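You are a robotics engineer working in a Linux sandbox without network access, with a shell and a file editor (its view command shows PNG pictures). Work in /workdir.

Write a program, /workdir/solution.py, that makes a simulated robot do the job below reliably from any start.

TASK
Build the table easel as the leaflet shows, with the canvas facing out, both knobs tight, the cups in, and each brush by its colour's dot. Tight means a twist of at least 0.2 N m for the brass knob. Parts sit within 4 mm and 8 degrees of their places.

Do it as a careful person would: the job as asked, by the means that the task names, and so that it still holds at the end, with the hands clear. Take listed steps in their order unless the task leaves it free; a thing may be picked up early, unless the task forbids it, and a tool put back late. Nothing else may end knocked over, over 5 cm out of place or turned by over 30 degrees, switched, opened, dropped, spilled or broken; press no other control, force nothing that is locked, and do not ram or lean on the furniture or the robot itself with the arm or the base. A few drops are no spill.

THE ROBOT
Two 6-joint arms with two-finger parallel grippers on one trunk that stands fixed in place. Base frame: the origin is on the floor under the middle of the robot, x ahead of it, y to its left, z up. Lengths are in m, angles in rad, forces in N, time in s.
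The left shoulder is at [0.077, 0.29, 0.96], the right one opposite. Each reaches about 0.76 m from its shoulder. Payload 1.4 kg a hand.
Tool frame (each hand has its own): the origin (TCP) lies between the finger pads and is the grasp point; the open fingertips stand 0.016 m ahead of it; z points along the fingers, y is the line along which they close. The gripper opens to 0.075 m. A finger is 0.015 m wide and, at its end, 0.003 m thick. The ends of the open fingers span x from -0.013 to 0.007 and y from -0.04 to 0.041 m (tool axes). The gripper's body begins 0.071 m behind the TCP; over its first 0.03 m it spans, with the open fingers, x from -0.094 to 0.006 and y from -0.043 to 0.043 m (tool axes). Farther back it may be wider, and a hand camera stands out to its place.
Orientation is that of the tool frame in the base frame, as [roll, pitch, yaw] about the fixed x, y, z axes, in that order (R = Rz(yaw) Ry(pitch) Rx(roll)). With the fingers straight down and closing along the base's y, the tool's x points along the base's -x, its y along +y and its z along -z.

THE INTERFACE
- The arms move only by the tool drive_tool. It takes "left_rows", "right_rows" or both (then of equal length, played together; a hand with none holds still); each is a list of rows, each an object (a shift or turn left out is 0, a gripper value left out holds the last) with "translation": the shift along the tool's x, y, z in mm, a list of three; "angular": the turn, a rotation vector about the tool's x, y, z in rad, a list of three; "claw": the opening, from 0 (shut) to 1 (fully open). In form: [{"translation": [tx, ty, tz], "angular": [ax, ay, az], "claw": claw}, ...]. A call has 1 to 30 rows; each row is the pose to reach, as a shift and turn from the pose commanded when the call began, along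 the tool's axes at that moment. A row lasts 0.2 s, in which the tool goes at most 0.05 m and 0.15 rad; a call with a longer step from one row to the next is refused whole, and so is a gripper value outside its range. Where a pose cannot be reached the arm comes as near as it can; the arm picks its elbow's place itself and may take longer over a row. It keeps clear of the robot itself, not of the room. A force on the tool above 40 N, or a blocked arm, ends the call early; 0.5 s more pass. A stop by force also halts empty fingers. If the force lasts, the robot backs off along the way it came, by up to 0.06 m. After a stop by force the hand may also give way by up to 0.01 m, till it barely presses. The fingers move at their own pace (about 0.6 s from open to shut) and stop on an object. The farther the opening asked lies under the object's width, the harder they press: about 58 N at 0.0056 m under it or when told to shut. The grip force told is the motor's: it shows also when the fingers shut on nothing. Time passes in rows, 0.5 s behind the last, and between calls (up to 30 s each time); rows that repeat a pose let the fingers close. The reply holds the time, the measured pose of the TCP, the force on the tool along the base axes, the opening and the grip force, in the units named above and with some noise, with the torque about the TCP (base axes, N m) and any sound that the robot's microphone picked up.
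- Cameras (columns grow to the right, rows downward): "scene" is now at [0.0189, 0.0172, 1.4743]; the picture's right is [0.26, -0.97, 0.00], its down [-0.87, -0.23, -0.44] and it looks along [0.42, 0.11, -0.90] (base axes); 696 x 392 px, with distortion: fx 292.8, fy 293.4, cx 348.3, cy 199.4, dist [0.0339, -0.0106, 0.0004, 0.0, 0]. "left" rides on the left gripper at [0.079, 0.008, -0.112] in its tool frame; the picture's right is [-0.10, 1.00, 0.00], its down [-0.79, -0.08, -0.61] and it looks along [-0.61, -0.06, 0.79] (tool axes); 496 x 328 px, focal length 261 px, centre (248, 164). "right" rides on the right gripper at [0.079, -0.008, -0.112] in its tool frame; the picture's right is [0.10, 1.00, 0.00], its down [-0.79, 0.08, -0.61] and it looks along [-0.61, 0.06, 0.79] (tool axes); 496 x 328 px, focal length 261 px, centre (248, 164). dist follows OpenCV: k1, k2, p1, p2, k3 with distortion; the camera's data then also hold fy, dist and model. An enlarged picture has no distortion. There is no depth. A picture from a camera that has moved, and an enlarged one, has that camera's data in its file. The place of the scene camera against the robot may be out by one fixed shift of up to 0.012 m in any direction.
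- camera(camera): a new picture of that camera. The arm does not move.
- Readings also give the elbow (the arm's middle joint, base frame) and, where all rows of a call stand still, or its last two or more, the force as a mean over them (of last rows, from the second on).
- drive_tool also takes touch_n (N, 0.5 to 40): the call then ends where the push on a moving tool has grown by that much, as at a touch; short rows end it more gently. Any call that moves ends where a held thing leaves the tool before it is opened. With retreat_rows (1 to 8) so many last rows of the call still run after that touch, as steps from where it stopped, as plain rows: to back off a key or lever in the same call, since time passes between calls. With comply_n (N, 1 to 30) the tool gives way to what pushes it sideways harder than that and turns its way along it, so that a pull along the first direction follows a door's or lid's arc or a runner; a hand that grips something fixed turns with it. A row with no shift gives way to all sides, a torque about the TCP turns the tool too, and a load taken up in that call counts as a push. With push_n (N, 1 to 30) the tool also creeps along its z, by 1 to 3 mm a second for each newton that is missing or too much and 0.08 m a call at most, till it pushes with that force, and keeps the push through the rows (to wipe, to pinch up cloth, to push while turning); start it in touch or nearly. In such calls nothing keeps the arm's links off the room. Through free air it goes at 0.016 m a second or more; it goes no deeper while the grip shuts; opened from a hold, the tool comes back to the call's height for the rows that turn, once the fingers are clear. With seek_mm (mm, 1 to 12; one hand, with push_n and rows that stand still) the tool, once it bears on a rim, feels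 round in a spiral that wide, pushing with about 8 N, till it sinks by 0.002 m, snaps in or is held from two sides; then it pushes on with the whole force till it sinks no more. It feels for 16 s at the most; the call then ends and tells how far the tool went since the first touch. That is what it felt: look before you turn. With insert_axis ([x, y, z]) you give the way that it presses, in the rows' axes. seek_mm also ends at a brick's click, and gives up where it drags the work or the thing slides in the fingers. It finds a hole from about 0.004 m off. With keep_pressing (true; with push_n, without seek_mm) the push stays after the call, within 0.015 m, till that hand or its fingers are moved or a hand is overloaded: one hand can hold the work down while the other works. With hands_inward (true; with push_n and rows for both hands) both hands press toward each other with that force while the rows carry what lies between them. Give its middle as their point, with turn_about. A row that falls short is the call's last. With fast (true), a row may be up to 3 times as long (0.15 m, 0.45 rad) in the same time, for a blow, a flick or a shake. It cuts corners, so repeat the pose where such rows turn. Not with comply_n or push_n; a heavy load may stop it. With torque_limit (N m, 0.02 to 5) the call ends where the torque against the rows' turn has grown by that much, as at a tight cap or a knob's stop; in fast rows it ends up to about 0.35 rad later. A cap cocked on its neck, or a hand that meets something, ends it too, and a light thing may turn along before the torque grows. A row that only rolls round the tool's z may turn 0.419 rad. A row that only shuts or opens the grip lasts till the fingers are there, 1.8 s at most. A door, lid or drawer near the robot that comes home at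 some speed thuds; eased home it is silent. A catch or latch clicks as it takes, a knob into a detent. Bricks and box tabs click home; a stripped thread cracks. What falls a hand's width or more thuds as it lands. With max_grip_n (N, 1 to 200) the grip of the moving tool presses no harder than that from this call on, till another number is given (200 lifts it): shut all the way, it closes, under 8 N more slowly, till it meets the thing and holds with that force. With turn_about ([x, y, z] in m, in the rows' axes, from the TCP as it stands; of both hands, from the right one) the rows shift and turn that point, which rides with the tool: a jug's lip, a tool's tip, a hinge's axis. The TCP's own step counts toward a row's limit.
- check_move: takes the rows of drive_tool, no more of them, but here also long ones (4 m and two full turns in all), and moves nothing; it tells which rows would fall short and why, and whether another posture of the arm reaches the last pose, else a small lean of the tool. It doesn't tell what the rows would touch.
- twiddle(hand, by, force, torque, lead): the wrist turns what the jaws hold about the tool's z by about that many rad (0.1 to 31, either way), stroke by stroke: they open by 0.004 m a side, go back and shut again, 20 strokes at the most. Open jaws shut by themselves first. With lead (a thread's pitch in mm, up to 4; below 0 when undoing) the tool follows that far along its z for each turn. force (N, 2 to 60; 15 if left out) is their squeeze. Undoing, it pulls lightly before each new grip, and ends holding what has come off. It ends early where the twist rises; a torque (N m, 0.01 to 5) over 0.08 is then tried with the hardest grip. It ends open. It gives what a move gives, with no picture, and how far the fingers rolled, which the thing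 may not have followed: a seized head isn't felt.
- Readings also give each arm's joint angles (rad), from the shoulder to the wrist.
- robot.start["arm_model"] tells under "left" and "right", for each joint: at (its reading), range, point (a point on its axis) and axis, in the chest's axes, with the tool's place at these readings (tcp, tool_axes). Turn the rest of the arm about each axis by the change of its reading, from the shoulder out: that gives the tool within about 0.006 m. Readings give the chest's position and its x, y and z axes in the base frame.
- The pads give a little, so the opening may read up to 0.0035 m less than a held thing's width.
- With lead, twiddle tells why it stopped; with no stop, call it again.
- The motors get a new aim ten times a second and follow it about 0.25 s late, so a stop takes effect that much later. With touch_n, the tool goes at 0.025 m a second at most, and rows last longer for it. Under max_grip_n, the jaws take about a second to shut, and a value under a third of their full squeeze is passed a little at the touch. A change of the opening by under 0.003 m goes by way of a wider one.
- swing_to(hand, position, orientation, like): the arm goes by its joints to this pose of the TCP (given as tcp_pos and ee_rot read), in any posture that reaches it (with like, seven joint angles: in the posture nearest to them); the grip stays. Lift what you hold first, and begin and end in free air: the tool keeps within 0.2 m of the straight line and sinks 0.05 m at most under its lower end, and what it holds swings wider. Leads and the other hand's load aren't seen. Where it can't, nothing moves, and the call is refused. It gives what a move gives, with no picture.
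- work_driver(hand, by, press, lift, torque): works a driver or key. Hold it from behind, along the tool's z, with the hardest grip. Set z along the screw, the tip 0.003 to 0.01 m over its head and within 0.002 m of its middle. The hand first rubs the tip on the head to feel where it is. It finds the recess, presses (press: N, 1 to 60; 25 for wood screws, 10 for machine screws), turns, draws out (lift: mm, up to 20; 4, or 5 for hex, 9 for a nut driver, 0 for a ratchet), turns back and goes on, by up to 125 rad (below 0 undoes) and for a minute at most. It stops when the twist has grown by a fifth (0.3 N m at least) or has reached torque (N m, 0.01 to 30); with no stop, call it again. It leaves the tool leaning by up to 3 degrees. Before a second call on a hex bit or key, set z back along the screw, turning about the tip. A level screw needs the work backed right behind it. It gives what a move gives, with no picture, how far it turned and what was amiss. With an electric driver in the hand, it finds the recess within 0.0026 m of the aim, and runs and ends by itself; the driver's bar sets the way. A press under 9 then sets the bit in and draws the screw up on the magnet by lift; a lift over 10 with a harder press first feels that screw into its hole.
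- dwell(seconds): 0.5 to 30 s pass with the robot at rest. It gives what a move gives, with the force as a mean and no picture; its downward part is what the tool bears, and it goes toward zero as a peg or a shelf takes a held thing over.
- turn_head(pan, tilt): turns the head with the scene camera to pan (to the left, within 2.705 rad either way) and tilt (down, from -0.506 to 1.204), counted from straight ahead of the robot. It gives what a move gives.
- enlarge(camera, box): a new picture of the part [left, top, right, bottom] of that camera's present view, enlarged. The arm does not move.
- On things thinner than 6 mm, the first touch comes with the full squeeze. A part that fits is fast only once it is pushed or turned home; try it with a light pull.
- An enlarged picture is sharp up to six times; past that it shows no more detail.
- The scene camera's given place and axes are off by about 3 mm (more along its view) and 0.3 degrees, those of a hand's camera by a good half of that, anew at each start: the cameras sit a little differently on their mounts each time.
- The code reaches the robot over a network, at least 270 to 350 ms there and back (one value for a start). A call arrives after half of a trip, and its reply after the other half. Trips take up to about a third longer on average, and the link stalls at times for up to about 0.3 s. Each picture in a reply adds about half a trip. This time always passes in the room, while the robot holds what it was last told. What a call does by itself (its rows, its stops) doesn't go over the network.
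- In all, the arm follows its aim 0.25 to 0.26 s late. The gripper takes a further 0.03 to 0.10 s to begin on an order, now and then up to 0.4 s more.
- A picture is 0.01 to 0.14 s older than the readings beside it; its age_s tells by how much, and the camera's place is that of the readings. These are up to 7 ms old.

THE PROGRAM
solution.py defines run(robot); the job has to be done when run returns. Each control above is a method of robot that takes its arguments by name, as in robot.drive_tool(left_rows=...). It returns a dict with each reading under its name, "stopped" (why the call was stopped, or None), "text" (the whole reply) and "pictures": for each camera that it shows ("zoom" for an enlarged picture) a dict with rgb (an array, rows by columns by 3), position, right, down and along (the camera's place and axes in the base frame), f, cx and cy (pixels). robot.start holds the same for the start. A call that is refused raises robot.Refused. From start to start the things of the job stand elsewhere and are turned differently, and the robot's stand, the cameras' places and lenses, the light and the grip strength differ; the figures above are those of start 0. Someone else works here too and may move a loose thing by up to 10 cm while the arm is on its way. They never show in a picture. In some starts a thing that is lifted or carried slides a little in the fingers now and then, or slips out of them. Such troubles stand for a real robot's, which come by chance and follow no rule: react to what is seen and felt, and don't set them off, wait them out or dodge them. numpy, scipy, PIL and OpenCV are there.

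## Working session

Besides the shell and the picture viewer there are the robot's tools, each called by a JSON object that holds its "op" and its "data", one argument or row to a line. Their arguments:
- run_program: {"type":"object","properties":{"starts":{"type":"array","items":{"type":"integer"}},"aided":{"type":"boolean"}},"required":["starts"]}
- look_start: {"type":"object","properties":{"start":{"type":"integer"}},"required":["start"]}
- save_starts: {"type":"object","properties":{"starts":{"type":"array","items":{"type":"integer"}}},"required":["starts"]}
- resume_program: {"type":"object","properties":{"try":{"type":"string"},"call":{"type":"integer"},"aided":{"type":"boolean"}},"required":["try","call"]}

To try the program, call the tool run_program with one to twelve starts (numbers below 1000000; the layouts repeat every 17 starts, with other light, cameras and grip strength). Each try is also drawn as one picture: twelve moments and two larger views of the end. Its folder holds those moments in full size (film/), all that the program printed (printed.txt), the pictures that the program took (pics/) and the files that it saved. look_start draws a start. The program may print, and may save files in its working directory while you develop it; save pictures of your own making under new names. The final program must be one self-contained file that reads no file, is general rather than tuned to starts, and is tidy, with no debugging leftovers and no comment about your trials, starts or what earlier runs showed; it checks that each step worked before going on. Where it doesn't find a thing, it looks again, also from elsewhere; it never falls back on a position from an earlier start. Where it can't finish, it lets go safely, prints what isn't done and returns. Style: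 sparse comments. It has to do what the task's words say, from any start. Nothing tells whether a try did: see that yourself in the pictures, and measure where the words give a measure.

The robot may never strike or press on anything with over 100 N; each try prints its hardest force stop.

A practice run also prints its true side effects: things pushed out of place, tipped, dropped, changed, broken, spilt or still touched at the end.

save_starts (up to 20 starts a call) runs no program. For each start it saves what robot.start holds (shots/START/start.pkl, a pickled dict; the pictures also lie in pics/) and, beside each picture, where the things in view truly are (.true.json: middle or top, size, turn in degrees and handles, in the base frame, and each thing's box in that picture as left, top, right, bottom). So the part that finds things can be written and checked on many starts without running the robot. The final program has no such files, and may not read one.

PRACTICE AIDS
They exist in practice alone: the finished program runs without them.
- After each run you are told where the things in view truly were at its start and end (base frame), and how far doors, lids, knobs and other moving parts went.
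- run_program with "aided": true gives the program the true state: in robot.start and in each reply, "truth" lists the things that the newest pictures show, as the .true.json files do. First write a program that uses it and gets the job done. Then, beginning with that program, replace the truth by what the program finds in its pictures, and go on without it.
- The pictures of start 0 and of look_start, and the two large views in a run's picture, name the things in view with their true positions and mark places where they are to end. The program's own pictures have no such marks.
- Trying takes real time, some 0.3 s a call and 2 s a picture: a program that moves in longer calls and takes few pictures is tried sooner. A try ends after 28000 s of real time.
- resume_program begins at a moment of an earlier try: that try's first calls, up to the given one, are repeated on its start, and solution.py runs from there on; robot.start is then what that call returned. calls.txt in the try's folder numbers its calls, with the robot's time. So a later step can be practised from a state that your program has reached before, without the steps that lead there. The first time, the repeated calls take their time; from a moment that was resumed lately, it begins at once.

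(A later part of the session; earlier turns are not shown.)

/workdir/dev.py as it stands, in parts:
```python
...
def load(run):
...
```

```bash
cd /workdir && cat src/d_models.py src/e_vision.py dev.py
```

```text
from c_shape import *  #dev


# ---------------------------------------------------------------- the kit and the robot
# The easel's frame: origin on the mat between the mortises, x to the back, y to the left.
# Every part is drawn as it sits in the finished easel; the peg points along its own z.

POSTS = (70, -70)
BASE_TOP = 27.8
CUP_HOLES = [(-92.7, y) for y in (30, -30)]
BRUSH_HOLES = [(-92.7, y) for y in (118, 80, -80, -118)]
DOT_X = -107.4
PEG_HOLE, SHOULDER, STUD_TIP = 53, 205, 228
MAT_THICK, REST_HEIGHT = 8.7, 10
BRUSH_COLOURS = ('red', 'yellow', 'green', 'blue')


def base_shape():
    s = Shape().box((-114.7, -70.7), span(270), (0, BASE_TOP), 'wood').box((25.3, 50.1), span(102), (0, 19.3))
    for y in POSTS:
        s.box((-70.7, 54.8), span(38, y), (0, BASE_TOP), 'wood').slot(0, y, BASE_TOP, 14.2, 20.3)
    for x, y in CUP_HOLES:
        s.ring((x, y, BASE_TOP), 15.5)
    for x, y in BRUSH_HOLES:
        s.ring((x, y, BASE_TOP), 7.4).ring((DOT_X, y, BASE_TOP + 0.3), 4.4)
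    return s.done()


def fence_shape():
    s = Shape()
    for k in (-1, 1):
        s.box((-123.3, -115.9), span(29.6, 70 * k), (0, 11.4)).box((-109.5, -75), span(7.6, 139.6 * k), (0, 11.4))
    return s.done()


def bar_shape(xs, length, paint, lip=None):
    s = Shape().box(xs, span(length), (0, 11.8), paint)
    if lip:
        s.box((xs[0], xs[0] + 5), span(length), lip, paint)
    for y in POSTS:
        s.slot(0, y, 11.8, 15.7, 21.7).slot(0, y, 0, 15.7, 21.7, -1)
    return s.done()


def rail_shape():
    s = Shape().box(span(27.7), span(179.7), (0, 9.8), 'walnut')
    for y in POSTS:
        s.ring((0, y, 9.8), 8.5).ring((0, y, 9.8), 5.6)
    return s.done()


def upright_shape():
    levels = ((5.5, 8.5, 0), (7, 10, 3), (7, 10, 195), (3.2, 6.2, SHOULDER))
    s = Shape().hull([(i * x, j * y, z) for x, y, z in levels for i in (-1, 1) for j in (-1, 1)], 'wood')
    s.lathe([(2.9, SHOULDER), (2.9, 223), (0.7, STUD_TIP)], rims=())
    return s.ring((-7, 0, PEG_HOLE), 3.1, -EX).ring((7, 0, PEG_HOLE), 3.1, EX).done()


def peg_shape():
    head = [p for z in (-19.4, 0) for p in circle(8, 0.5) * 7 / math.cos(math.pi / 8) + EZ * z]
    s = Shape().hull(head).lathe([(2.9, 0), (2.9, 25), (1.5, 28)], 'walnut', rims=())
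    for n, z in itertools.product(circle(8), (-15, -10, -5)):
        s.spot((7 * n + EZ * z) * MM, n, 'walnut')
    return s.done()


def cup_shape():
    s = Shape().lathe([(14.2, 0), (15, 2), (15, 40)], 'white').ring((0, 0, 40), 11.8)
    for p in circle(16):
        s.spot((13.4 * p + EZ * 40) * MM, EZ, 'white')
    return s.done()


def knob_shape():
    s = Shape().lathe([(12.9, 5), (12.9, 13), (12, 14)], rims=(0, 2)).lathe([(8, 0), (8, 5)], rims=(0,))
    for p in circle(16):
        s.spot((8 * p + EZ * 14) * MM, EZ, 'brass')
        s.spot((10.5 * p + EZ * 5) * MM, -EZ, 'brass')
        s.spot((12.9 * p + EZ * 9) * MM, p, 'brass')
    return s.ring((0, 0, 14), 3.2).ring((0, 0, 0), 3.2, -EZ).done()


def brush_shape(colour):
    s = Shape().lathe([(5.5, 0), (6.9, 3), (6.9, 66)], colour, rims=(0,))
    return s.lathe([(7.2, 66), (7.2, 88)], rims=(0,)).lathe([(7.55, 88), (7.55, 106)]).done()


def canvas_shape():
    s = Shape().box(span(12.9), span(159.2), (0, 99.5))
    for y, z in itertools.product((-10, 0, 10), (20, 35, 50, 65, 80)):
        s.spot(np.array([-6.45, y, z]) * MM, -EX, 'pink')
    for y in range(-70, 71, 20):
        s.spot(np.array([0, y, 99.5]) * MM, EZ, 'white')
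    return s.done()


SHAPES = {
    'upright': upright_shape(), 'peg': peg_shape(), 'cup': cup_shape(), 'knob': knob_shape(),
    'canvas': canvas_shape(), 'rail': rail_shape(), 'brace': bar_shape(span(31.8), 189.6, 'wood'),
    'ledge': bar_shape((-27.8, 15.8), 209.6, 'teal', (11.8, 23.6)),
    'clamp': bar_shape((-30, 15.8), 183.8, 'pink', (-6.8, 0)),
    **{colour: brush_shape(colour) for colour in BRUSH_COLOURS}}
BASE = base_shape()
MAT = Shape(60).box((-179.8, 119.3), span(838.8), (-MAT_THICK, 0), 'mat').done()
RACKS = [fence_shape(), Shape().box((-19.7, 89.8), span(39.8, -190), (0, 19.6)).done(),
         Shape().box((-9.9, 20.1), (-409.6, -235), (0, 17.7)).done(),
         Shape().box((64.5, 72.2), span(69.6, -325), (0, 14.4)).box((87.8, 95.5), span(69.6, -325), (0, 14.4)).done()]


def finger_shape(side):
    s = Shape(5)
    levels = [(16, -5.5, 5.5, 0, 2), (-12, -30.5, 6, 0, 7.5), (-57, -70, 6, 2.5, 28)]
    for pair in zip(levels, levels[1:]):
        s.hull([(x, side * y, z) for z, *xs, y0, y1 in pair for x in xs for y in (y0, y1)])
    s.solid([(x, side * y, z) for x, z in ((-45, -30), (-94, -52), (-94, -70), (-45, -70)) for y in (2, 21)])
    return s.block((-45, 6) if side < 0 else (-94, -45), (side * 2, side * 36), (-72, -57)).block((-94, 6), (2 * side, 28 * side), (-70, -57)).done()


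def palm_shape(side):
    s = Shape(12).block((-94, 6), span(86), (-91, -60)).block((-93, -70), span(26), (-110, -90))
    s.rod((-44, 0, -90), (-44, 0, -190), 28.5).rod((-20, 2 * side, -120), (85, 8 * side, -122), 5, 4)
    lean = rot(EZ * 0.1 * side) @ rot(EY * -0.66)
    s.solid(np.array(list(itertools.product((-12, 12), repeat=3))) @ lean.T + (87, 8.7 * side, -122))
    return s.done()


FINGERS = {side: finger_shape(side) for side in (-1, 1)}
PALMS = {'left': palm_shape(1), 'right': palm_shape(-1)}
LINKS = [
    Shape(30).block(span(60), span(66), (0, 264)).block(span(72), span(100), (170, 298)).rod((0, -50, 0), (0, 50, 0), 40).done(),
    Shape(30).block((0, 245), span(56), span(56, 60)).block((-30, 90), span(72), (-20, 92)).rod((245, -35, 60), (245, 35, 60), 31).done(),
    Shape(12).rod((28, 0, -74), (92, 0, -74), 31).block((-15, 45), span(76), (-45, 20)).block((28, 72), span(60), (-74, -20)).done()]
from d_models import *  #dev


# ---------------------------------------------------------------- pictures and edge fitting

GAMMA = 2.0
LINEAR = (255 * (np.arange(256) / 255) ** GAMMA).astype(np.float32)
MIX = np.array([[0.3, 0.5, 0.2], [0.8, -0.8, 0], [0.25, 0.25, -0.5]], np.float32)


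class View:
    """A picture without distortion; told is the camera's reported pose, T the best known one."""

    def __init__(self, picture, camera):
        self.camera, self.rgb = camera, np.ascontiguousarray(picture['rgb'], np.uint8)
        self.f, self.c = picture['f'], np.array([picture['cx'], picture['cy']]) - 0.5
        if picture.get('dist') is not None:
            K = np.array([[self.f, 0, self.c[0]], [0, picture.get('fy', self.f), self.c[1]], [0, 0, 1]])
            square = np.array([[self.f, 0, self.c[0]], [0, self.f, self.c[1]], [0, 0, 1]])
            self.rgb = cv2.undistort(self.rgb, K, np.array(picture['dist'], float), None, square)
        u, _, vt = np.linalg.svd(np.array([picture['right'], picture['down'], picture['along']], float).T)
        self.told = pose(picture['position'], u @ vt)
        self.T = self.told
        self.size = np.array(self.rgb.shape[1::-1])
        self.robot = []
        self._tones = self._distances = None

    def project(self, X, T=None):
        P = apply(inv(self.T if T is None else T), X)
        return P[..., :2] / np.maximum(P[..., 2:], 1e-3) * self.f + self.c

    def inside(self, uv, margin=3):
        return ((uv > margin) & (uv < self.size - 1 - margin)).all(-1)

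    def ray(self, uv):
        uv = (np.asarray(uv, float) - self.c) / self.f
        return unit(np.concatenate([uv, np.ones_like(uv[..., :1])], -1) @ self.T[:3, :3].T)

    def on_level(self, uv, z):
        ray = self.ray(uv)
        return self.T[:3, 3] + ray * (z - self.T[2, 3]) / np.minimum(ray[..., 2:], -1e-3)

    def tones(self):
        """Brightness and two colour differences, in linear light."""
        if self._tones is None:
            self._tones = cv2.transform(cv2.GaussianBlur(LINEAR[self.rgb], (0, 0), 0.7), MIX)
        return self._tones

    def distances(self):
        """For eight directions, each pixel's distance from the nearest edge that runs that way."""
        if self._distances is None:
            tones = cv2.transform(cv2.GaussianBlur(self.rgb.astype(np.float32), (0, 0), 1.0), MIX)
            gx, gy = cv2.Sobel(tones, -1, 1, 0), cv2.Sobel(tones, -1, 0, 1)
            best = (gx * gx + gy * gy).argmax(2)[..., None]
            scale = 1000 / (tones[..., 0] + 50)
            gx, gy = (np.take_along_axis(g, best, 2)[..., 0] * scale for g in (gx, gy))
            edge = cv2.Canny(gx.astype(np.int16), gy.astype(np.int16), 130, 220, L2gradient=True) > 0
            way = np.arctan2(gy, gx) / math.pi * 8
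            maps = [edge & (np.abs((way - k + 4) % 8 - 4) < 0.95) for k in range(8)]
            self._distances = np.stack([cv2.distanceTransform((~m).astype(np.uint8), cv2.DIST_L2, 3) for m in maps])
            self._distances[:, [0, -1], :] = self._distances[:, :, [0, -1]] = 99
            np.minimum(self._distances, 99, out=self._distances)
        return self._distances

    def crossings(self, uv, normal, reach):
        """Along each normal: the offsets of the edges met and their strengths (0 to 1)."""
        d = np.arange(-reach - 2, reach + 3, dtype=np.float32)
        line = 0
        for t in (-1.5, 0, 1.5):
            p = uv + t * normal[:, ::-1] * [1, -1]
            xy = (p[:, None] + d[None, :, None] * normal[:, None]).astype(np.float32)
            line = line + cv2.remap(self.tones(), xy, None, cv2.INTER_LINEAR, borderMode=cv2.BORDER_REPLICATE) / 3
        g = np.linalg.norm(line[:, 2:] - line[:, :-2], axis=2)
        a, b, c = g[:, :-2], g[:, 1:-1], g[:, 2:]
        peak = (b > a) & (b >= c)
        offset = d[2:-2] + np.where(peak, (c - a) / np.maximum(2 * (2 * b - a - c), 1e-6), 0)
        level = (np.maximum(line[:, 2:-2, 0], 0.5) / 255) ** (1 / GAMMA)
        contrast = (b / (GAMMA * level ** (GAMMA - 1) * (255 * level + 50) * 0.07)) ** 3
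        return offset, peak * contrast / (1 + contrast)


def unhidden(eye, X, blockers):
    keep = np.ones(len(X), bool)
    for shape, T, grow in blockers:
        if keep.any():
            back = inv(T)
            keep[keep] = ~shape.hides(apply(back, eye), apply(back, X[keep]), grow)
    return keep


class Sight:
    """A shape in a view. The unknowns x (unit normal beforehand) nudge it by moves @ x, the camera by sways @ x."""

    def __init__(self, view, shape, T, moves=None, sways=None, blockers=(), thing=None):
        n = (moves if moves is not None else sways).shape[1]
        self.view, self.shape, self.T, self.blockers, self.thing = view, shape, T, blockers, thing
        self.moves = np.zeros((6, n)) if moves is None else moves
        self.sways = np.zeros((6, n)) if sways is None else sways

    def prepare(self, x, step):
        view = self.view
        C, T = nudged(view.T, self.sways @ x), nudged(self.T, self.moves @ x)
        eye = C[:3, 3]
        X, tangent, index = self.shape.sample(apply(inv(T), eye), step / view.f)
        X, tangent = apply(T, X), tangent @ T[:3, :3].T
        keep = view.inside(view.project(X, C)) & ((X - eye) @ C[:3, 2] > 0.03)
        keep[keep] = unhidden(eye, X[keep], self.blockers)
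        self.X, tangent, self.index = X[keep], tangent[keep] @ C[:3, :3], index[keep]
        P = (self.X - eye) @ C[:3, :3]
        flat = P[:, :2] / P[:, 2:]
        self.uv = flat * view.f + view.c
        self.normal = unit(tangent[:, :2] - flat * tangent[:, 2:])[:, ::-1] * [1, -1]
        rates = []
        for k in (0, 1):
            g = (C[:3, k] - flat[:, k:k + 1] * C[:3, 2]) * view.f / P[:, 2:]
            rates.append(np.hstack([g, np.cross(self.X - T[:3, 3], g)]) @ self.moves
                         - np.hstack([g, np.cross(self.X - eye, g)]) @ self.sways)
        self.rates = np.stack(rates, 1)
        self.J = (self.rates * self.normal[:, :, None]).sum(1)


def search(sights, x, rng, tries=1500):
    """Coarse search for the unknowns, by annealed sampling on the edge maps. Gives distinct candidates."""
    for s in sights:
        s.prepare(x, 5)
    total = sum(len(s.uv) for s in sights)
    if total < 6:
        return [x]
    stride = total // 260 + 1
    parts = []
    for s in sights:
        if len(s.uv):
            n = s.normal[::stride]
            way = np.round(np.arctan2(n[:, 1], n[:, 0]) / math.pi * 8).astype(int) % 8
            parts.append((s.view, s.uv[::stride].astype(np.float32), s.rates[::stride].astype(np.float32), way))
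    count = sum(len(p[1]) for p in parts)
    J = np.vstack([s.J for s in sights])
    gains, basis = np.linalg.eigh(J.T @ J / len(J))
    gains = np.sqrt(np.maximum(gains, 1e-9))

    def score(xs, width):
        hits = 0
        for view, uv, rates, way in parts:
            d = (xs - x).T.astype(np.float32)
            u = np.clip(uv[:, :1] + rates[:, 0] @ d + 0.5, 0, view.size[0] - 1).astype(np.int32)
            v = np.clip(uv[:, 1:] + rates[:, 1] @ d + 0.5, 0, view.size[1] - 1).astype(np.int32)
            hits = hits + (1 / (1 + (view.distances()[way[:, None], v, u] / width) ** 2)).sum(0)
        return hits / count - 0.004 * (xs * xs).sum(1)

    width = float(np.clip(gains.max() / 4, 2, 9))
    xs = x + (rng.normal(size=(tries, len(x))) * np.where(gains > width / 2, 1.3, 0.3)) @ basis.T
    xs[0] = x
    while True:
        xs = xs[np.argsort(-score(xs, width))[:300]]
        seen = (xs @ basis) * gains
        chosen, free = [], np.ones(len(xs), bool)
        while free.any() and len(chosen) < 12:
            chosen.append(int(free.argmax()))
            free &= np.linalg.norm(seen - seen[chosen[-1]], axis=1) > max(width * 0.7, 2)
        xs = xs[chosen]
        if width < 1.6:
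            return list(xs[:3])
        steps = rng.normal(size=(len(xs), 50, len(x))) * np.minimum(0.35 * width / gains, 0.6)
        steps[:, 0] = 0
        xs = (xs[:, None] + steps @ basis.T).reshape(-1, len(x))
        width *= 0.75


def refine(sights, x, widths=(3.0, 1.5, 0.9), step=4):
    """Robust least squares on the edges near the outline. Gives x, its covariance and a score."""
    H, score = np.eye(len(x)), 0.0
    for width in widths:
        found = []
        for s in sights:
            s.prepare(x, step)
            s.match = np.zeros(len(s.uv))
            if len(s.uv):
                found.append((s, *s.view.crossings(s.uv, s.normal, int(2.5 * width + 2))))
        if not found:
            break
        J = np.vstack([s.J for s, _, _ in found])
        offset, strength = (np.vstack([f[k] for f in found]) for k in (1, 2))
        trust = np.concatenate([np.full(len(s.J), 1 / (0.8 + len(s.J) / 150)) for s, _, _ in found])
        start = x
        for w in (width, width, 0.8 * width, 0.7 * width):
            miss = offset - (J @ (x - start))[:, None]
            like = strength * np.exp(-0.5 * (miss / w) ** 2)
            share = like / (like.sum(1, keepdims=True) + 0.15)
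            H = np.eye(len(x)) + (J.T * (share.sum(1) * trust)) @ J
            x = x + np.linalg.solve(H, J.T @ ((share * miss).sum(1) * trust) - x)
        miss = offset - (J @ (x - start))[:, None]
        like = np.minimum(2 * strength, 1) * np.exp(-0.5 * miss ** 2)
        match, miss = like.max(1), miss[np.arange(len(J)), like.argmax(1)]
        score = match.mean() - 0.004 * x @ x
        for s, _, _ in found:
            s.match, match = match[:len(s.J)], match[len(s.J):]
            s.miss, miss = miss[:len(s.J)], miss[len(s.J):]
    return x, np.linalg.inv(H), score


def fit(sights, tries=1500):
    x = np.zeros(sights[0].moves.shape[1])
    if tries:
        starts = search(sights, x, np.random.default_rng(0), tries)
        x = max((refine(sights, s, (2.5, 1.2), 7) for s in starts), key=lambda r: r[2])[0]
    return refine(sights, x, (1.5, 0.9) if tries else (3.0, 1.5, 0.9))
import sys, pickle, time
sys.path.insert(0,'/workdir/src')
import numpy as np
np.set_printoptions(precision=4,suppress=True,linewidth=170)
class Rec:
    """records every call and reply"""
    def __init__(s, robot):
        s._r=robot; s.start=robot.start; s.Refused=robot.Refused
        s._f=open('calls.pkl','wb'); pickle.dump(('start',{},robot.start),s._f); s.n=0
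    def __getattr__(s,name):
        def call(**kw):
            s.n+=1
            try: r=getattr(s._r,name)(**kw)
            except s.Refused as e:
                pickle.dump((name,kw,str(e)),s._f); s._f.flush(); raise
            r2=dict(r)
            if r.get('pictures'):
                import cv2
                r2['pictures']={k:dict(p,rgb=cv2.imencode('.png',p['rgb'])[1].tobytes()) for k,p in r['pictures'].items()}
            pickle.dump((name,kw,r2),s._f); s._f.flush()
            return r
        return call
def load(run):
    import glob,cv2
    f=open(glob.glob(f'/workdir/runs/{int(run):03d}_*/calls.pkl')[0],'rb'); out=[]
    while True:
        try: c=pickle.load(f)
        except EOFError: return out
        if isinstance(c[2],dict):
            for p in c[2].get('pictures',{}).values():
                if isinstance(p['rgb'],bytes): p['rgb']=cv2.imdecode(np.frombuffer(p['rgb'],np.uint8),1)
        out.append(c)
def draw(view, items, sc=2, T=None, blockers=(), step=3):
    """items: (shape,T) list"""
    import cv2
    from e_vision import Sight
    im=cv2.resize(view.rgb,None,fx=sc,fy=sc,interpolation=cv2.INTER_CUBIC)
    for k,(sh,Tb) in enumerate(items):
        s=Sight(view,sh,Tb,np.zeros((6,1)),blockers=list(blockers)+[(a,b,-0.0003) for j,(a,b) in enumerate(items) if j!=k]); s.prepare(np.zeros(1),step)
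        for u,v in (s.uv+0.5)*sc-0.5:
            im[int(round(v)),int(round(u))]=(0,0,255); im[int(round(v)),int(round(u))+1]=(0,255,255)
    return im
def save(name,ims,cols=2):
    import cv2
    if not isinstance(ims,list): ims=[ims]
    h=max(i.shape[0] for i in ims); w=max(i.shape[1] for i in ims); cols=min(cols,len(ims))
    W=np.zeros((h*((len(ims)+cols-1)//cols),w*cols,3),np.uint8)
    for k,i in enumerate(ims): W[h*(k//cols):h*(k//cols)+i.shape[0],w*(k%cols):w*(k%cols)+i.shape[1]]=i
    cv2.imwrite(f'/workdir/tmp/{name}.png',W[:,:,::-1])
```

View /workdir/start0/pics/000_scene.png

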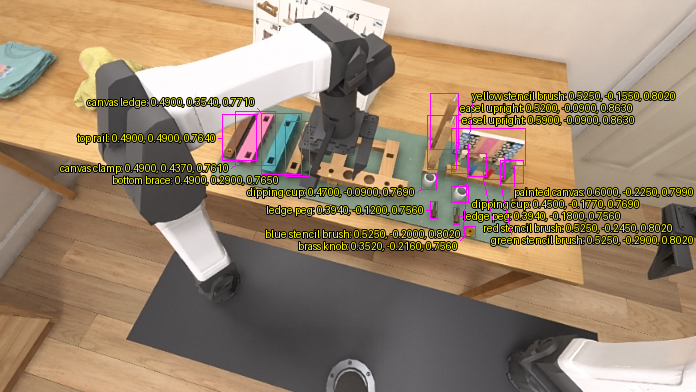

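```bash
cd /workdir && cat tmp/t5.py tmp/t6.py tmp/pm.py solution.py; ls runs/004_start0 runs/004_start0/film runs/003_start0/pics | head -80
```

```text
from pm import *
D=pickle.load(open('ba.pkl','rb')); C=load(4); st=C[0][2]
for h in ('left','right'):
    ch=Chain(st['arm_model'][h],np.array([0,0,.96])); rows=[]
    for g,(cam,T,told,r) in D.items():
        if cam!=h: continue
        Hr=pose(r[h+'_tcp_pos'],from_rpy(r[h+'_ee_rot'])); q=ch.solve(Hr); Ht=T@inv(told)@Hr
        rp=[c[2] for c in C[:g-1] if isinstance(c[2],dict) and 'time_s' in c[2]][-1]; dq=q-ch.from_reading(rp[h+'_joint angles'])
        J=ch.jacobian(q); e=gap(Ht,Hr); F_,pts,ax=ch.forward(q)
        cm=[(1,1.3,(pts[1]+pts[2])/2),(2,1.0,(pts[2]+pts[3])/2),(3,0.5,(pts[3]+pts[4])/2),(4,0.4,apply(F_,[-.044,0,-.15])),(5,0.7,apply(F_,[-.04,0,-.085]))]
        tau=np.array([sum(m*9.81*np.cross(c-pts[i],-EZ)@ax[i] for k,m,c in cm if k>=i) for i in range(6)])
        B=np.eye(6); B[:3,3:]=-skew(Hr[:3,3]-ch.shoulder)
        Bs=B[:,3:]@ax[1]*tau[1]
        rows.append((dict(o=J,e=np.kron(np.eye(2),Hr[:3,:3]),g=J*tau,b=B,s=J*q,d=J*np.tanh(dq/.01),t=J*np.tanh(tau/.05),S=np.hstack([J*np.sin(q),J*np.cos(q)]),f=Bs[:,None],T=np.hstack([J*np.sin(2*q),J*np.cos(2*q)])),e))
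    for name in 'ob obg obs obgs obgd obgt obgf obgsd obgdt obgdte ogsd ogsdt ogSd obgsdte obgsdteT'.split():
        W=np.array([1,1,1,.2,.2,.2])
        A=np.vstack([np.hstack([f[k] for k in name])*W[:,None] for f,e in rows]); b=np.concatenate([r[1]*W for r in rows])
        x=np.linalg.solve(A.T@A+1e-4*np.eye(A.shape[1]),A.T@b); print(name,((b-A@x).reshape(-1,6).std(0)/W*1000).round(2), (x*1000).round(1) if name in('obgsd',) else '')
import sys; sys.path.insert(0,'/workdir')
from dev import *
from e_vision import *
from pm import views,Hread
st=load(6)[0][2]; ch={h:Chain(st['arm_model'][h],np.array([0,0,.96])) for h in ('left','right')}
D=pickle.load(open('ba.pkl','rb'))
def ov(v,h,run):
    v.T=shifted(v.told,[-0.0005,0.0046,0.0096]); H=Hread(v,h)
    if run==4: H=D[v.stop][1]@inv(D[v.stop][2])@H
    else: H=ch[h].forward(ch[h].solve(H)+np.array([5,-3,2,-14,-26,-20])*MM)[0]
    q=ch[h].solve(H); w=v.r[h+'_gripper_width']
    its=list(zip(LINKS,ch[h].links(q)))+[(PALMS[h],H)]+[(FINGERS[k],H@pose([0,k*w/2,0])) for k in (-1,1)]
    for s,_ in its:
        e=[]
        for c in s.corners:
            hu=ConvexHull(c); e+=[[*a,*b,*hu.equations[i,:3],*hu.equations[j,:3],0,-1] for i,j,a,b in creases(hu)]
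        s.edges=np.array(e)
    v.rgb=(255*(v.rgb/255)**.7).astype(np.uint8)
    return draw(v,its,1,step=1.5)
V=views(6); V4=views(4)
save('a',[ov(V[13],'right',6),ov(V[21],'right',6),ov(V4[35],'left',4),ov(V4[108],'left',4),ov(V4[147],'right',4),ov(V4[66],'left',4)])
import sys; sys.path.insert(0,'/workdir')
from dev import *
from e_vision import *
P0={}
def model(f):
    import inspect
    P0[f.__name__]=(f,{k:float(v.default) for k,v in inspect.signature(f).parameters.items()}); return f
@model
def base(x0=-115,x1=-71,w=135,h=28,lx=55,lw=19,c0=25,c1=50,ch=20,mx=14.6,my=20.6,hx=-93,cr=15.5,cy=30,br=7.4,b1=80,b2=118,dx=-108,dr=4.5):
    s=Shape().box((x0,x1),(-w,w),(0,h)).box((c0,c1),(-70+lw,70-lw),(0,ch))
    for k in (-1,1):
        s.box((x1,lx),span(2*lw,70*k),(0,h)).slot(0,70*k,h,mx,my).ring((hx,cy*k,h),cr)
        for y in (b1,b2): s.ring((hx,y*k,h),br).ring((dx,y*k,h+.3),dr)
    return s
@model
def mat(x0=-180,x1=120,y0=-420,y1=420,t=9): return Shape().box((x0,x1),(y0,y1),(-t,0))
@model
def racks(ux0=-20,ux1=90,uy0=-210,uy1=-170,uh=20,bx0=-10,bx1=20,by0=-410,by1=-235,bh=18,cx0=64,cx1=73,cy0=-360,cy1=-290,ch=15,fx0=-124,fx1=-116,fy0=55,fy1=85,fh=12,sx0=-110,sx1=-76,sy0=136,sy1=144):
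    s=Shape().box((ux0,ux1),(uy0,uy1),(0,uh)).box((bx0,bx1),(by0,by1),(0,bh)).box((cx0,cx1),(cy0,cy1),(0,ch))
    for k in (-1,1): s.box((fx0,fx1),(fy0*k,fy1*k),(0,fh)).box((sx0,sx1),(sy0*k,sy1*k),(0,fh))
    return s
def slots(s,z,a,b):
    for k in (-70,70): s.slot(0,k,z,a,b)
    return s
@model
def brace(w=16,l=95,h=12,a=15.6,b=21.6): return slots(Shape().box((-w,w),(-l,l),(0,h)),h,a,b)
@model
def ledge(x0=-28,x1=16,l=105,h=12,xl=-23,hl=24,a=15.6,b=21.6): return slots(Shape().box((x0,x1),(-l,l),(0,h)).box((x0,xl),(-l,l),(h,hl)),h,a,b)
@model
def clamp(x0=-30,x1=16,l=92,h=12,xl=-26,hl=-7,a=15.6,b=21.6): return slots(Shape().box((x0,x1),(-l,l),(0,h)).box((x0,xl),(-l,l),(hl,0)),h,a,b)
@model
def rail(w=14,l=90,h=10,r=8.3,r2=5.5):
    s=Shape().box((-w,w),(-l,l),(0,h))
    for k in (-70,70): s.ring((0,k,h),r).ring((0,k,h),r2)
    return s
@model
def upright(a=7,b=10,z1=195,z2=205,a2=4,b2=6,r=3,z3=222,z4=228,hz=55,hr=3):
    pts=[(i*x,j*y,z) for x,y,z in ((a,b,0),(a,b,z1),(a2,b2,z2)) for i in(-1,1) for j in (-1,1)]
    return Shape().hull(pts).lathe([(r,z2),(r,z3),(0.7,z4)],rims=()).ring((-a,0,hz),hr,-EX)
@model
def peg(a=7,z1=-4,z0=-24,r=2.9,z2=20,z3=24,r3=1.5):
    pts=[p for z in (z0,z1) for p in circle(8,0.5)*a/math.cos(math.pi/8)+EZ*z]
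    return Shape().hull(pts).lathe([(r,z1),(r,z2),(r3,z3)],rims=())
@model
def cup(r=15,h=40,ri=12,r0=14,z0=2): return Shape().lathe([(r0,0),(r,z0),(r,h)]).ring((0,0,h),ri)
@model
def knob(r=13,z0=4,h=14,ri=3.2): return Shape().lathe([(r,z0),(r,h)]).lathe([(8,0),(8,z0)]).ring((0,0,h),ri)
@model
def brush(r=7,z1=66,r1=7.3,z2=88,r2=7.7,h=106): return Shape().lathe([(r,0),(r,z1)],rims=()).lathe([(r1,z1),(r1,z2)],rims=(0,)).lathe([(r2,z2),(r2,h)])
@model
def canvas(t=6,w=80,h=100): return Shape().box((-t,t),(-w,w),(0,h))
def Rz(d): return rot(EZ*math.radians(d))
K=at_mm(520,100,749)
items=[('base',K),('mat',K),('racks',K),('brace',at_mm(490,290,759,Rz(90))),('ledge',at_mm(490,360,759,Rz(90))),('clamp',at_mm(490,430,759,Rz(-90))),('rail',at_mm(490,490,759,Rz(90))),
 ('upright',at_mm(520,-90,749)),('upright',at_mm(590,-90,749)),('peg',at_mm(394,-120,756,rot(EY*math.pi/2))),('peg',at_mm(394,-180,756,rot(EY*math.pi/2))),('cup',at_mm(450,-177,749)),('cup',at_mm(470,-90,749)),('knob',at_mm(352,-216,749)),('canvas',at_mm(600,-225,749))]+[('brush',at_mm(525,y,749)) for y in (-155,-200,-245,-290)]
def finger(side,x0=6,xb=-6,zt=16,t0=2,z1=-12,t1=7.5,z2=-57,t2=28,x2=6,i2=3):
    s=Shape()
    lv=[(zt,x0,xb,0,t0),(z1,x0+(x2-x0)*.38,-31,0,t1),(z2,x2,-72,i2,t2)]
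    for a,b in zip(lv,lv[1:]): s.hull([(x,side*y,z) for z,xa,xb_,ya,yb in (a,b) for x in (xa,xb_) for y in (ya,yb)])
    s.solid(list(itertools.product((-94,6),(side*2,side*31),(-71,-57))))
    return s.done()
F={k:finger(k) for k in (-1,1)}
palm=Shape().box((-94,6),(-45,45),(-90,-58)).done()
def hand_block(H,w,g=0.002): return [(F[k],H@pose([0,k*w/2,0]),g) for k in (-1,1)]+[(palm,H,g)]
def views(run):
    V={}; n0=0
    for i,(n,k,r) in enumerate(load(run)):
        if n in('camera','enlarge'):
            v=V[i]=View(list(r['pictures'].values())[0],k['camera']); v.r=last; v.stop=n0
        elif isinstance(r,dict) and 'left_tcp_pos' in r: last=r; n0=i
    return V
def Hread(v,h): return pose(v.r[h+'_tcp_pos'],from_rpy(v.r[h+'_ee_rot']))
import sys; sys.path.insert(0,'/workdir')
from dev import *
from b_kin import *
def run(robot):
    robot=Rec(robot); sys.stdout=open('log.txt','w',buffering=1)
    ch={h:Chain(robot.start['arm_model'][h],np.array([0,0,0.96])) for h in ('left','right')}
    def go(h,p,R):
        try: r=robot.swing_to(hand=h,position=list(p),orientation=to_rpy(R))
        except robot.Refused as e: print('refused',p,e); return False
        r=robot.dwell(seconds=0.5); return True
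    def zoom(p,k=6):
        d=np.array(p)-pic['position']; z=d@pic['along']
        u,v=pic['cx']+pic['f']*(d@pic['right'])/z, pic['cy']+pic['f']*(d@pic['down'])/z
        w,h=696/k,392/k; u=np.clip(u,w/2,696-w/2); v=np.clip(v,h/2,392-h/2)
        robot.enlarge(camera='scene',box=[int(u-w/2),int(v-h/2),int(u+w/2),int(v+h/2)])
    def show(tag,r,h='right'): print(tag,r['time_s'],r[h+'_tcp_pos'],r[h+'_ee_rot'],r[h+'_force'],r.get(h+'_mean force'),r[h+'_torque'],r[h+'_gripper_width'],r[h+'_finger_force'],r['stopped'],[k for k in r if k not in robot.start and 'joints allow' not in k and 'mean force' not in k])
    go('left',[0.15,0.58,1.0],tool_axes(1.0)); 
    robot.turn_head(pan=0.0,tilt=0.9); pic=robot.camera(camera='scene')['pictures']['scene']
    go('right',[0.3,-0.3,1.1],tool_axes(0.3,0.9))
    p=np.array([0.36,0.0,1.1])
    for roll in (0,0.8,-0.75,-1.5,1.6,2.0,-2.0):
        R=tool_axes(1.57,1.57)@rot(EZ*roll)
        if go('right',p,R):
            zoom(p+R@[-0.02,0,-0.06],2.5)
            if roll in (0.8,-0.75):
                zoom(p+R@[-0.02,0,-0.15],1.3)
                robot.drive_tool(right_rows=[{'claw':0}]); zoom(p+R@[-0.02,0,-0.06],2.5);zoom(p,6); robot.drive_tool(right_rows=[{'claw':1}])
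    go('right',[0.3,-0.4,1.1],tool_axes(0,1.2));go('left',[0.3,0.4,1.1],tool_axes(0,1.2))
    for c in (1,0.6,0.35,0.18,0.0):
        show('claw',robot.drive_tool(right_rows=[{'claw':c}],left_rows=[{'claw':c}]))
        for h in ch: robot.camera(camera=h); robot.enlarge(camera=h,box=[124,90,372,254])
    go('right',[0.36,-0.38,0.8],tool_axes(0,0))
    show('touch',robot.drive_tool(right_rows=[{'translation':[0,0,3*i]} for i in range(1,25)],touch_n=4))
    for k in range(5): show('press',robot.drive_tool(right_rows=[{'translation':[0,0,2]}]*3))
    show('dwell',robot.dwell(seconds=3))
    for k in range(9): show('back',robot.drive_tool(right_rows=[{'translation':[0,0,-2]}]*3))
    show('push',robot.drive_tool(right_rows=[{}]*15,push_n=8))
    show('still',robot.drive_tool(right_rows=[{}]*3))
    show('up',robot.drive_tool(right_rows=[{'translation':[0,0,-10]}]*3))
    show('seek',robot.drive_tool(right_rows=[{}]*5,push_n=8,seek_mm=2))
    show('still',robot.drive_tool(right_rows=[{}]*3))
    show('up',robot.drive_tool(right_rows=[{'translation':[0,0,-10]}]*3))
runs/003_start0/pics:
000_left.json
000_left.png
000_right.json
000_right.png
000_scene.json
000_scene.png
041_left.json
041_left.png
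042_zoom.json
042_zoom.png
043_zoom.json
043_zoom.png
044_zoom.json
044_zoom.png

runs/004_start0:
calls.pkl
calls.txt
film
film.png
log.txt
pics
printed.txt
solution.py

runs/004_start0/film:
00_0s.png
01_13s.png
02_24s.png
03_40s.png
04_56s.png
05_69s.png
06_85s.png
07_96s.png
08_113s.png
09_133s.png
10_148s.png
11_174s.png
```

View /workdir/runs/004_start0/film.png

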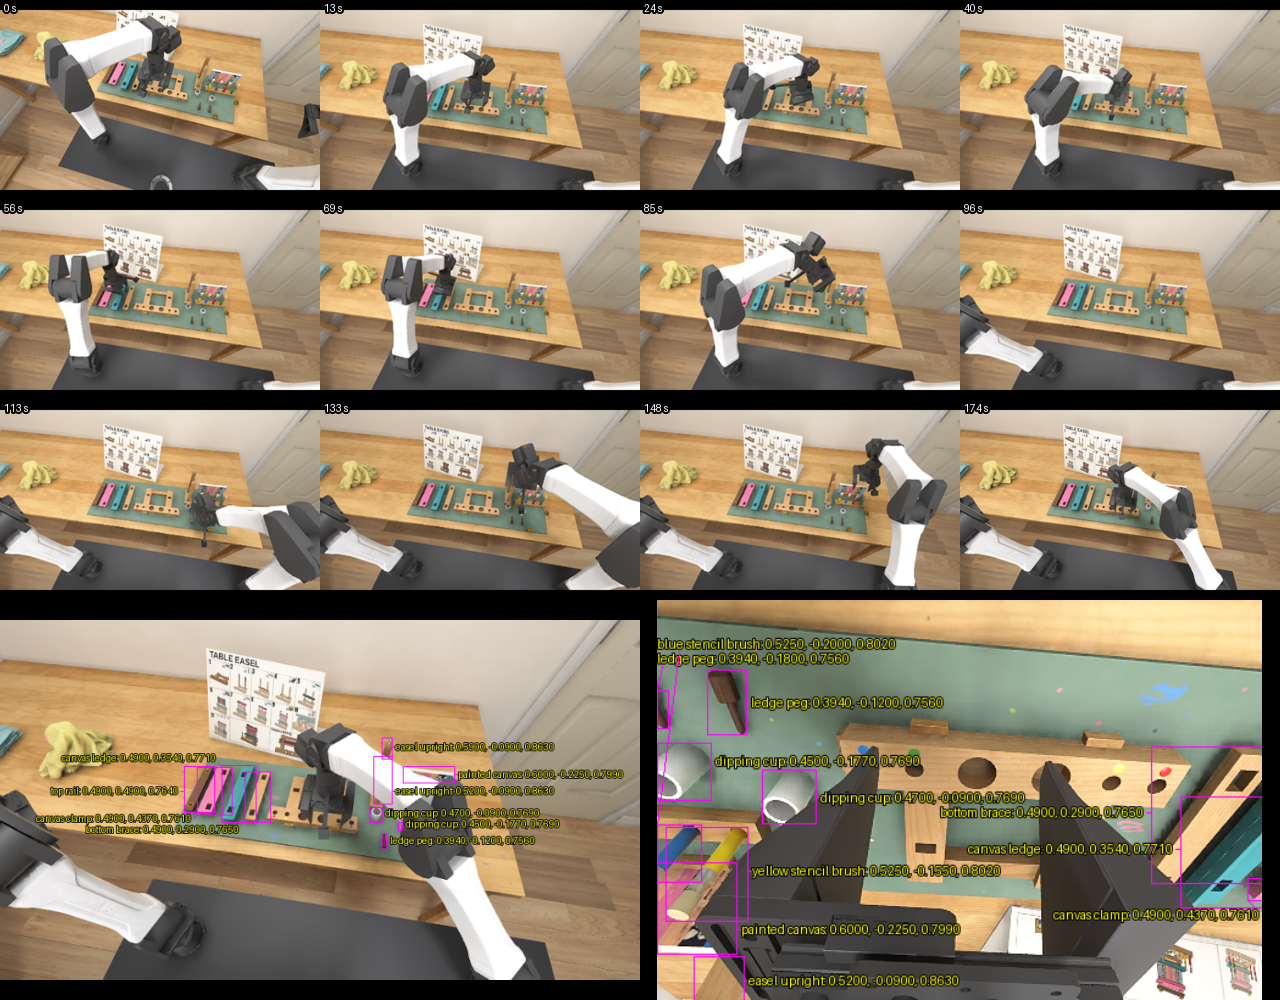

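```bash
cd /workdir && ls runs/002_start0/pics | head -50; cat runs/002_start0/calls.txt | head -40; cat mont.py; python -c "
import json;print(json.dumps(json.load(open('shots/0/pics/000_scene.true.json')))[:3000])" ; ls shots/0 shots/0/pics
```

```text
000_left.json
000_left.png
000_right.json
000_right.png
000_scene.json
000_scene.png
003_scene.json
003_scene.png
004_zoom.json
004_zoom.png
005_zoom.json
005_zoom.png
006_zoom.json
006_zoom.png
007_zoom.json
007_zoom.png
008_zoom.json
008_zoom.png
009_zoom.json
009_zoom.png
010_zoom.json
010_zoom.png
011_zoom.json
011_zoom.png
012_zoom.json
012_zoom.png
013_zoom.json
013_zoom.png
015_zoom.json
015_zoom.png
016_zoom.json
016_zoom.png
017_zoom.json
017_zoom.png
018_zoom.json
018_zoom.png
1 2.1 s swing_to
2 3.6 s turn_head
3 4.1 s camera
4 4.6 s enlarge
5 5.1 s enlarge
6 5.6 s enlarge
7 6.1 s enlarge
8 6.7 s enlarge
9 7.2 s enlarge
10 7.7 s enlarge
11 8.3 s enlarge
12 8.8 s enlarge
13 9.4 s enlarge
14 9.9 s enlarge
15 10.4 s enlarge
16 10.9 s enlarge
17 11.4 s enlarge
import sys
from PIL import Image, ImageDraw
out=sys.argv[1]; cols=int(sys.argv[2]); sc=float(sys.argv[3]); fs=sys.argv[4:]
ims=[Image.open(f).convert('RGB') for f in fs]
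ims=[i.resize((int(i.width*sc),int(i.height*sc)),Image.LANCZOS) if sc!=1 else i for i in ims]
w=max(i.width for i in ims); h=max(i.height for i in ims)
W=Image.new('RGB',(w*cols,h*((len(ims)+cols-1)//cols)))
for k,i in enumerate(ims):
    ImageDraw.Draw(i).text((2,2),fs[k].split('/')[-1],fill=(255,0,0))
    W.paste(i,(w*(k%cols),h*(k//cols)))
W.save(out)
{"time_s": 0.0, "things": [{"name": "easel upright", "centre": [0.59, -0.09, 0.863], "size": [0.02, 0.014, 0.228], "yaw": -90.0, "tilt": 0, "foot_top_z": [0.749, 0.977], "box": [430, 93, 458, 149]}, {"name": "ledge peg", "centre": [0.394, -0.12, 0.756], "size": [0.014, 0.014, 0.048], "yaw": -90.0, "tilt": 90, "foot_top_z": [0.749, 0.763], "box": [430, 201, 437, 218]}, {"name": "easel upright", "centre": [0.52, -0.09, 0.863], "size": [0.02, 0.014, 0.228], "yaw": -90.0, "tilt": 0, "foot_top_z": [0.749, 0.977], "box": [427, 115, 456, 169]}, {"name": "ledge peg", "centre": [0.394, -0.18, 0.756], "size": [0.014, 0.014, 0.048], "yaw": -90.0, "tilt": 90, "foot_top_z": [0.749, 0.763], "box": [453, 207, 459, 224]}, {"name": "bottom brace", "centre": [0.49, 0.29, 0.765], "size": [0.19, 0.032, 0.012], "yaw": 0.0, "tilt": 0, "foot_top_z": [0.759, 0.771], "box": [285, 121, 309, 176]}, {"name": "canvas ledge", "centre": [0.49, 0.354, 0.771], "size": [0.21, 0.044, 0.024], "yaw": 0.0, "tilt": 0, "foot_top_z": [0.759, 0.783], "box": [261, 113, 301, 174]}, {"name": "canvas clamp", "centre": [0.49, 0.437, 0.761], "size": [0.184, 0.046, 0.019], "yaw": -180.0, "tilt": 0, "foot_top_z": [0.752, 0.771], "box": [235, 111, 275, 165]}, {"name": "top rail", "centre": [0.49, 0.49, 0.764], "size": [0.18, 0.028, 0.01], "yaw": 0.0, "tilt": 0, "foot_top_z": [0.759, 0.769], "box": [222, 114, 256, 160]}, {"name": "painted canvas", "centre": [0.6, -0.225,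 0.799], "size": [0.16, 0.013, 0.1], "yaw": -90.0, "tilt": 0, "foot_top_z": [0.749, 0.849], "box": [451, 128, 525, 165]}, {"name": "dipping cup", "centre": [0.47, -0.09, 0.769], "size": [0.03, 0.03, 0.04], "yaw": 51.0, "tilt": 0, "foot_top_z": [0.749, 0.789], "box": [421, 173, 436, 189]}, {"name": "dipping cup", "centre": [0.45, -0.177, 0.769], "size": [0.03, 0.03, 0.04], "yaw": -90.0, "tilt": 0, "foot_top_z": [0.749, 0.789], "box": [451, 186, 468, 202]}, {"name": "red stencil brush", "centre": [0.525, -0.245, 0.802], "size": [0.016, 0.016, 0.106], "yaw": -90.0, "tilt": 0, "foot_top_z": [0.749, 0.855], "box": [483, 157, 504, 179]}, {"name": "yellow stencil brush", "centre": [0.525, -0.155, 0.802], "size": [0.016, 0.016, 0.106], "yaw": -90.0, "tilt": 0, "foot_top_z": [0.749, 0.855], "box": [451, 149, 468, 173]}, {"name": "green stencil brush", "centre": [0.525, -0.29, 0.802], "size": [0.016, 0.016, 0.106], "yaw": -90.0, "tilt": 0, "foot_top_z": [0.749, 0.855], "box": [500, 160, 523, 183]}, {"name": "blue stencil brush", "centre": [0.525, -0.2, 0.802], "size": [0.016, 0.016, 0.106], "yaw": -90.0, "tilt": 0, "foot_top_z": [0.749, 0.855], "box": [467, 153, 486, 176]}, {"name": "brass knob", "centre": [0.352, -0.216, 0.756], "size": [0.026, 0.026, 0.014], "yaw": 163.0, "tilt": 0, "foot_top_z": [0.749, 0.763], "box": [464, 226, 475, 237]}]}
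shots/0:
pics
start.pkl

shots/0/pics:
000_left.json
000_left.png
000_left.true.json
000_right.json
000_right.png
000_right.true.json
000_scene.json
000_scene.png
000_scene.true.json
```

```bash
cd /workdir && python mont.py tmp/a.png 2 1 runs/002_start0/pics/00{5,6,7,8,9}_zoom.png runs/002_start0/pics/010_zoom.png
```

```text
(no output)
```

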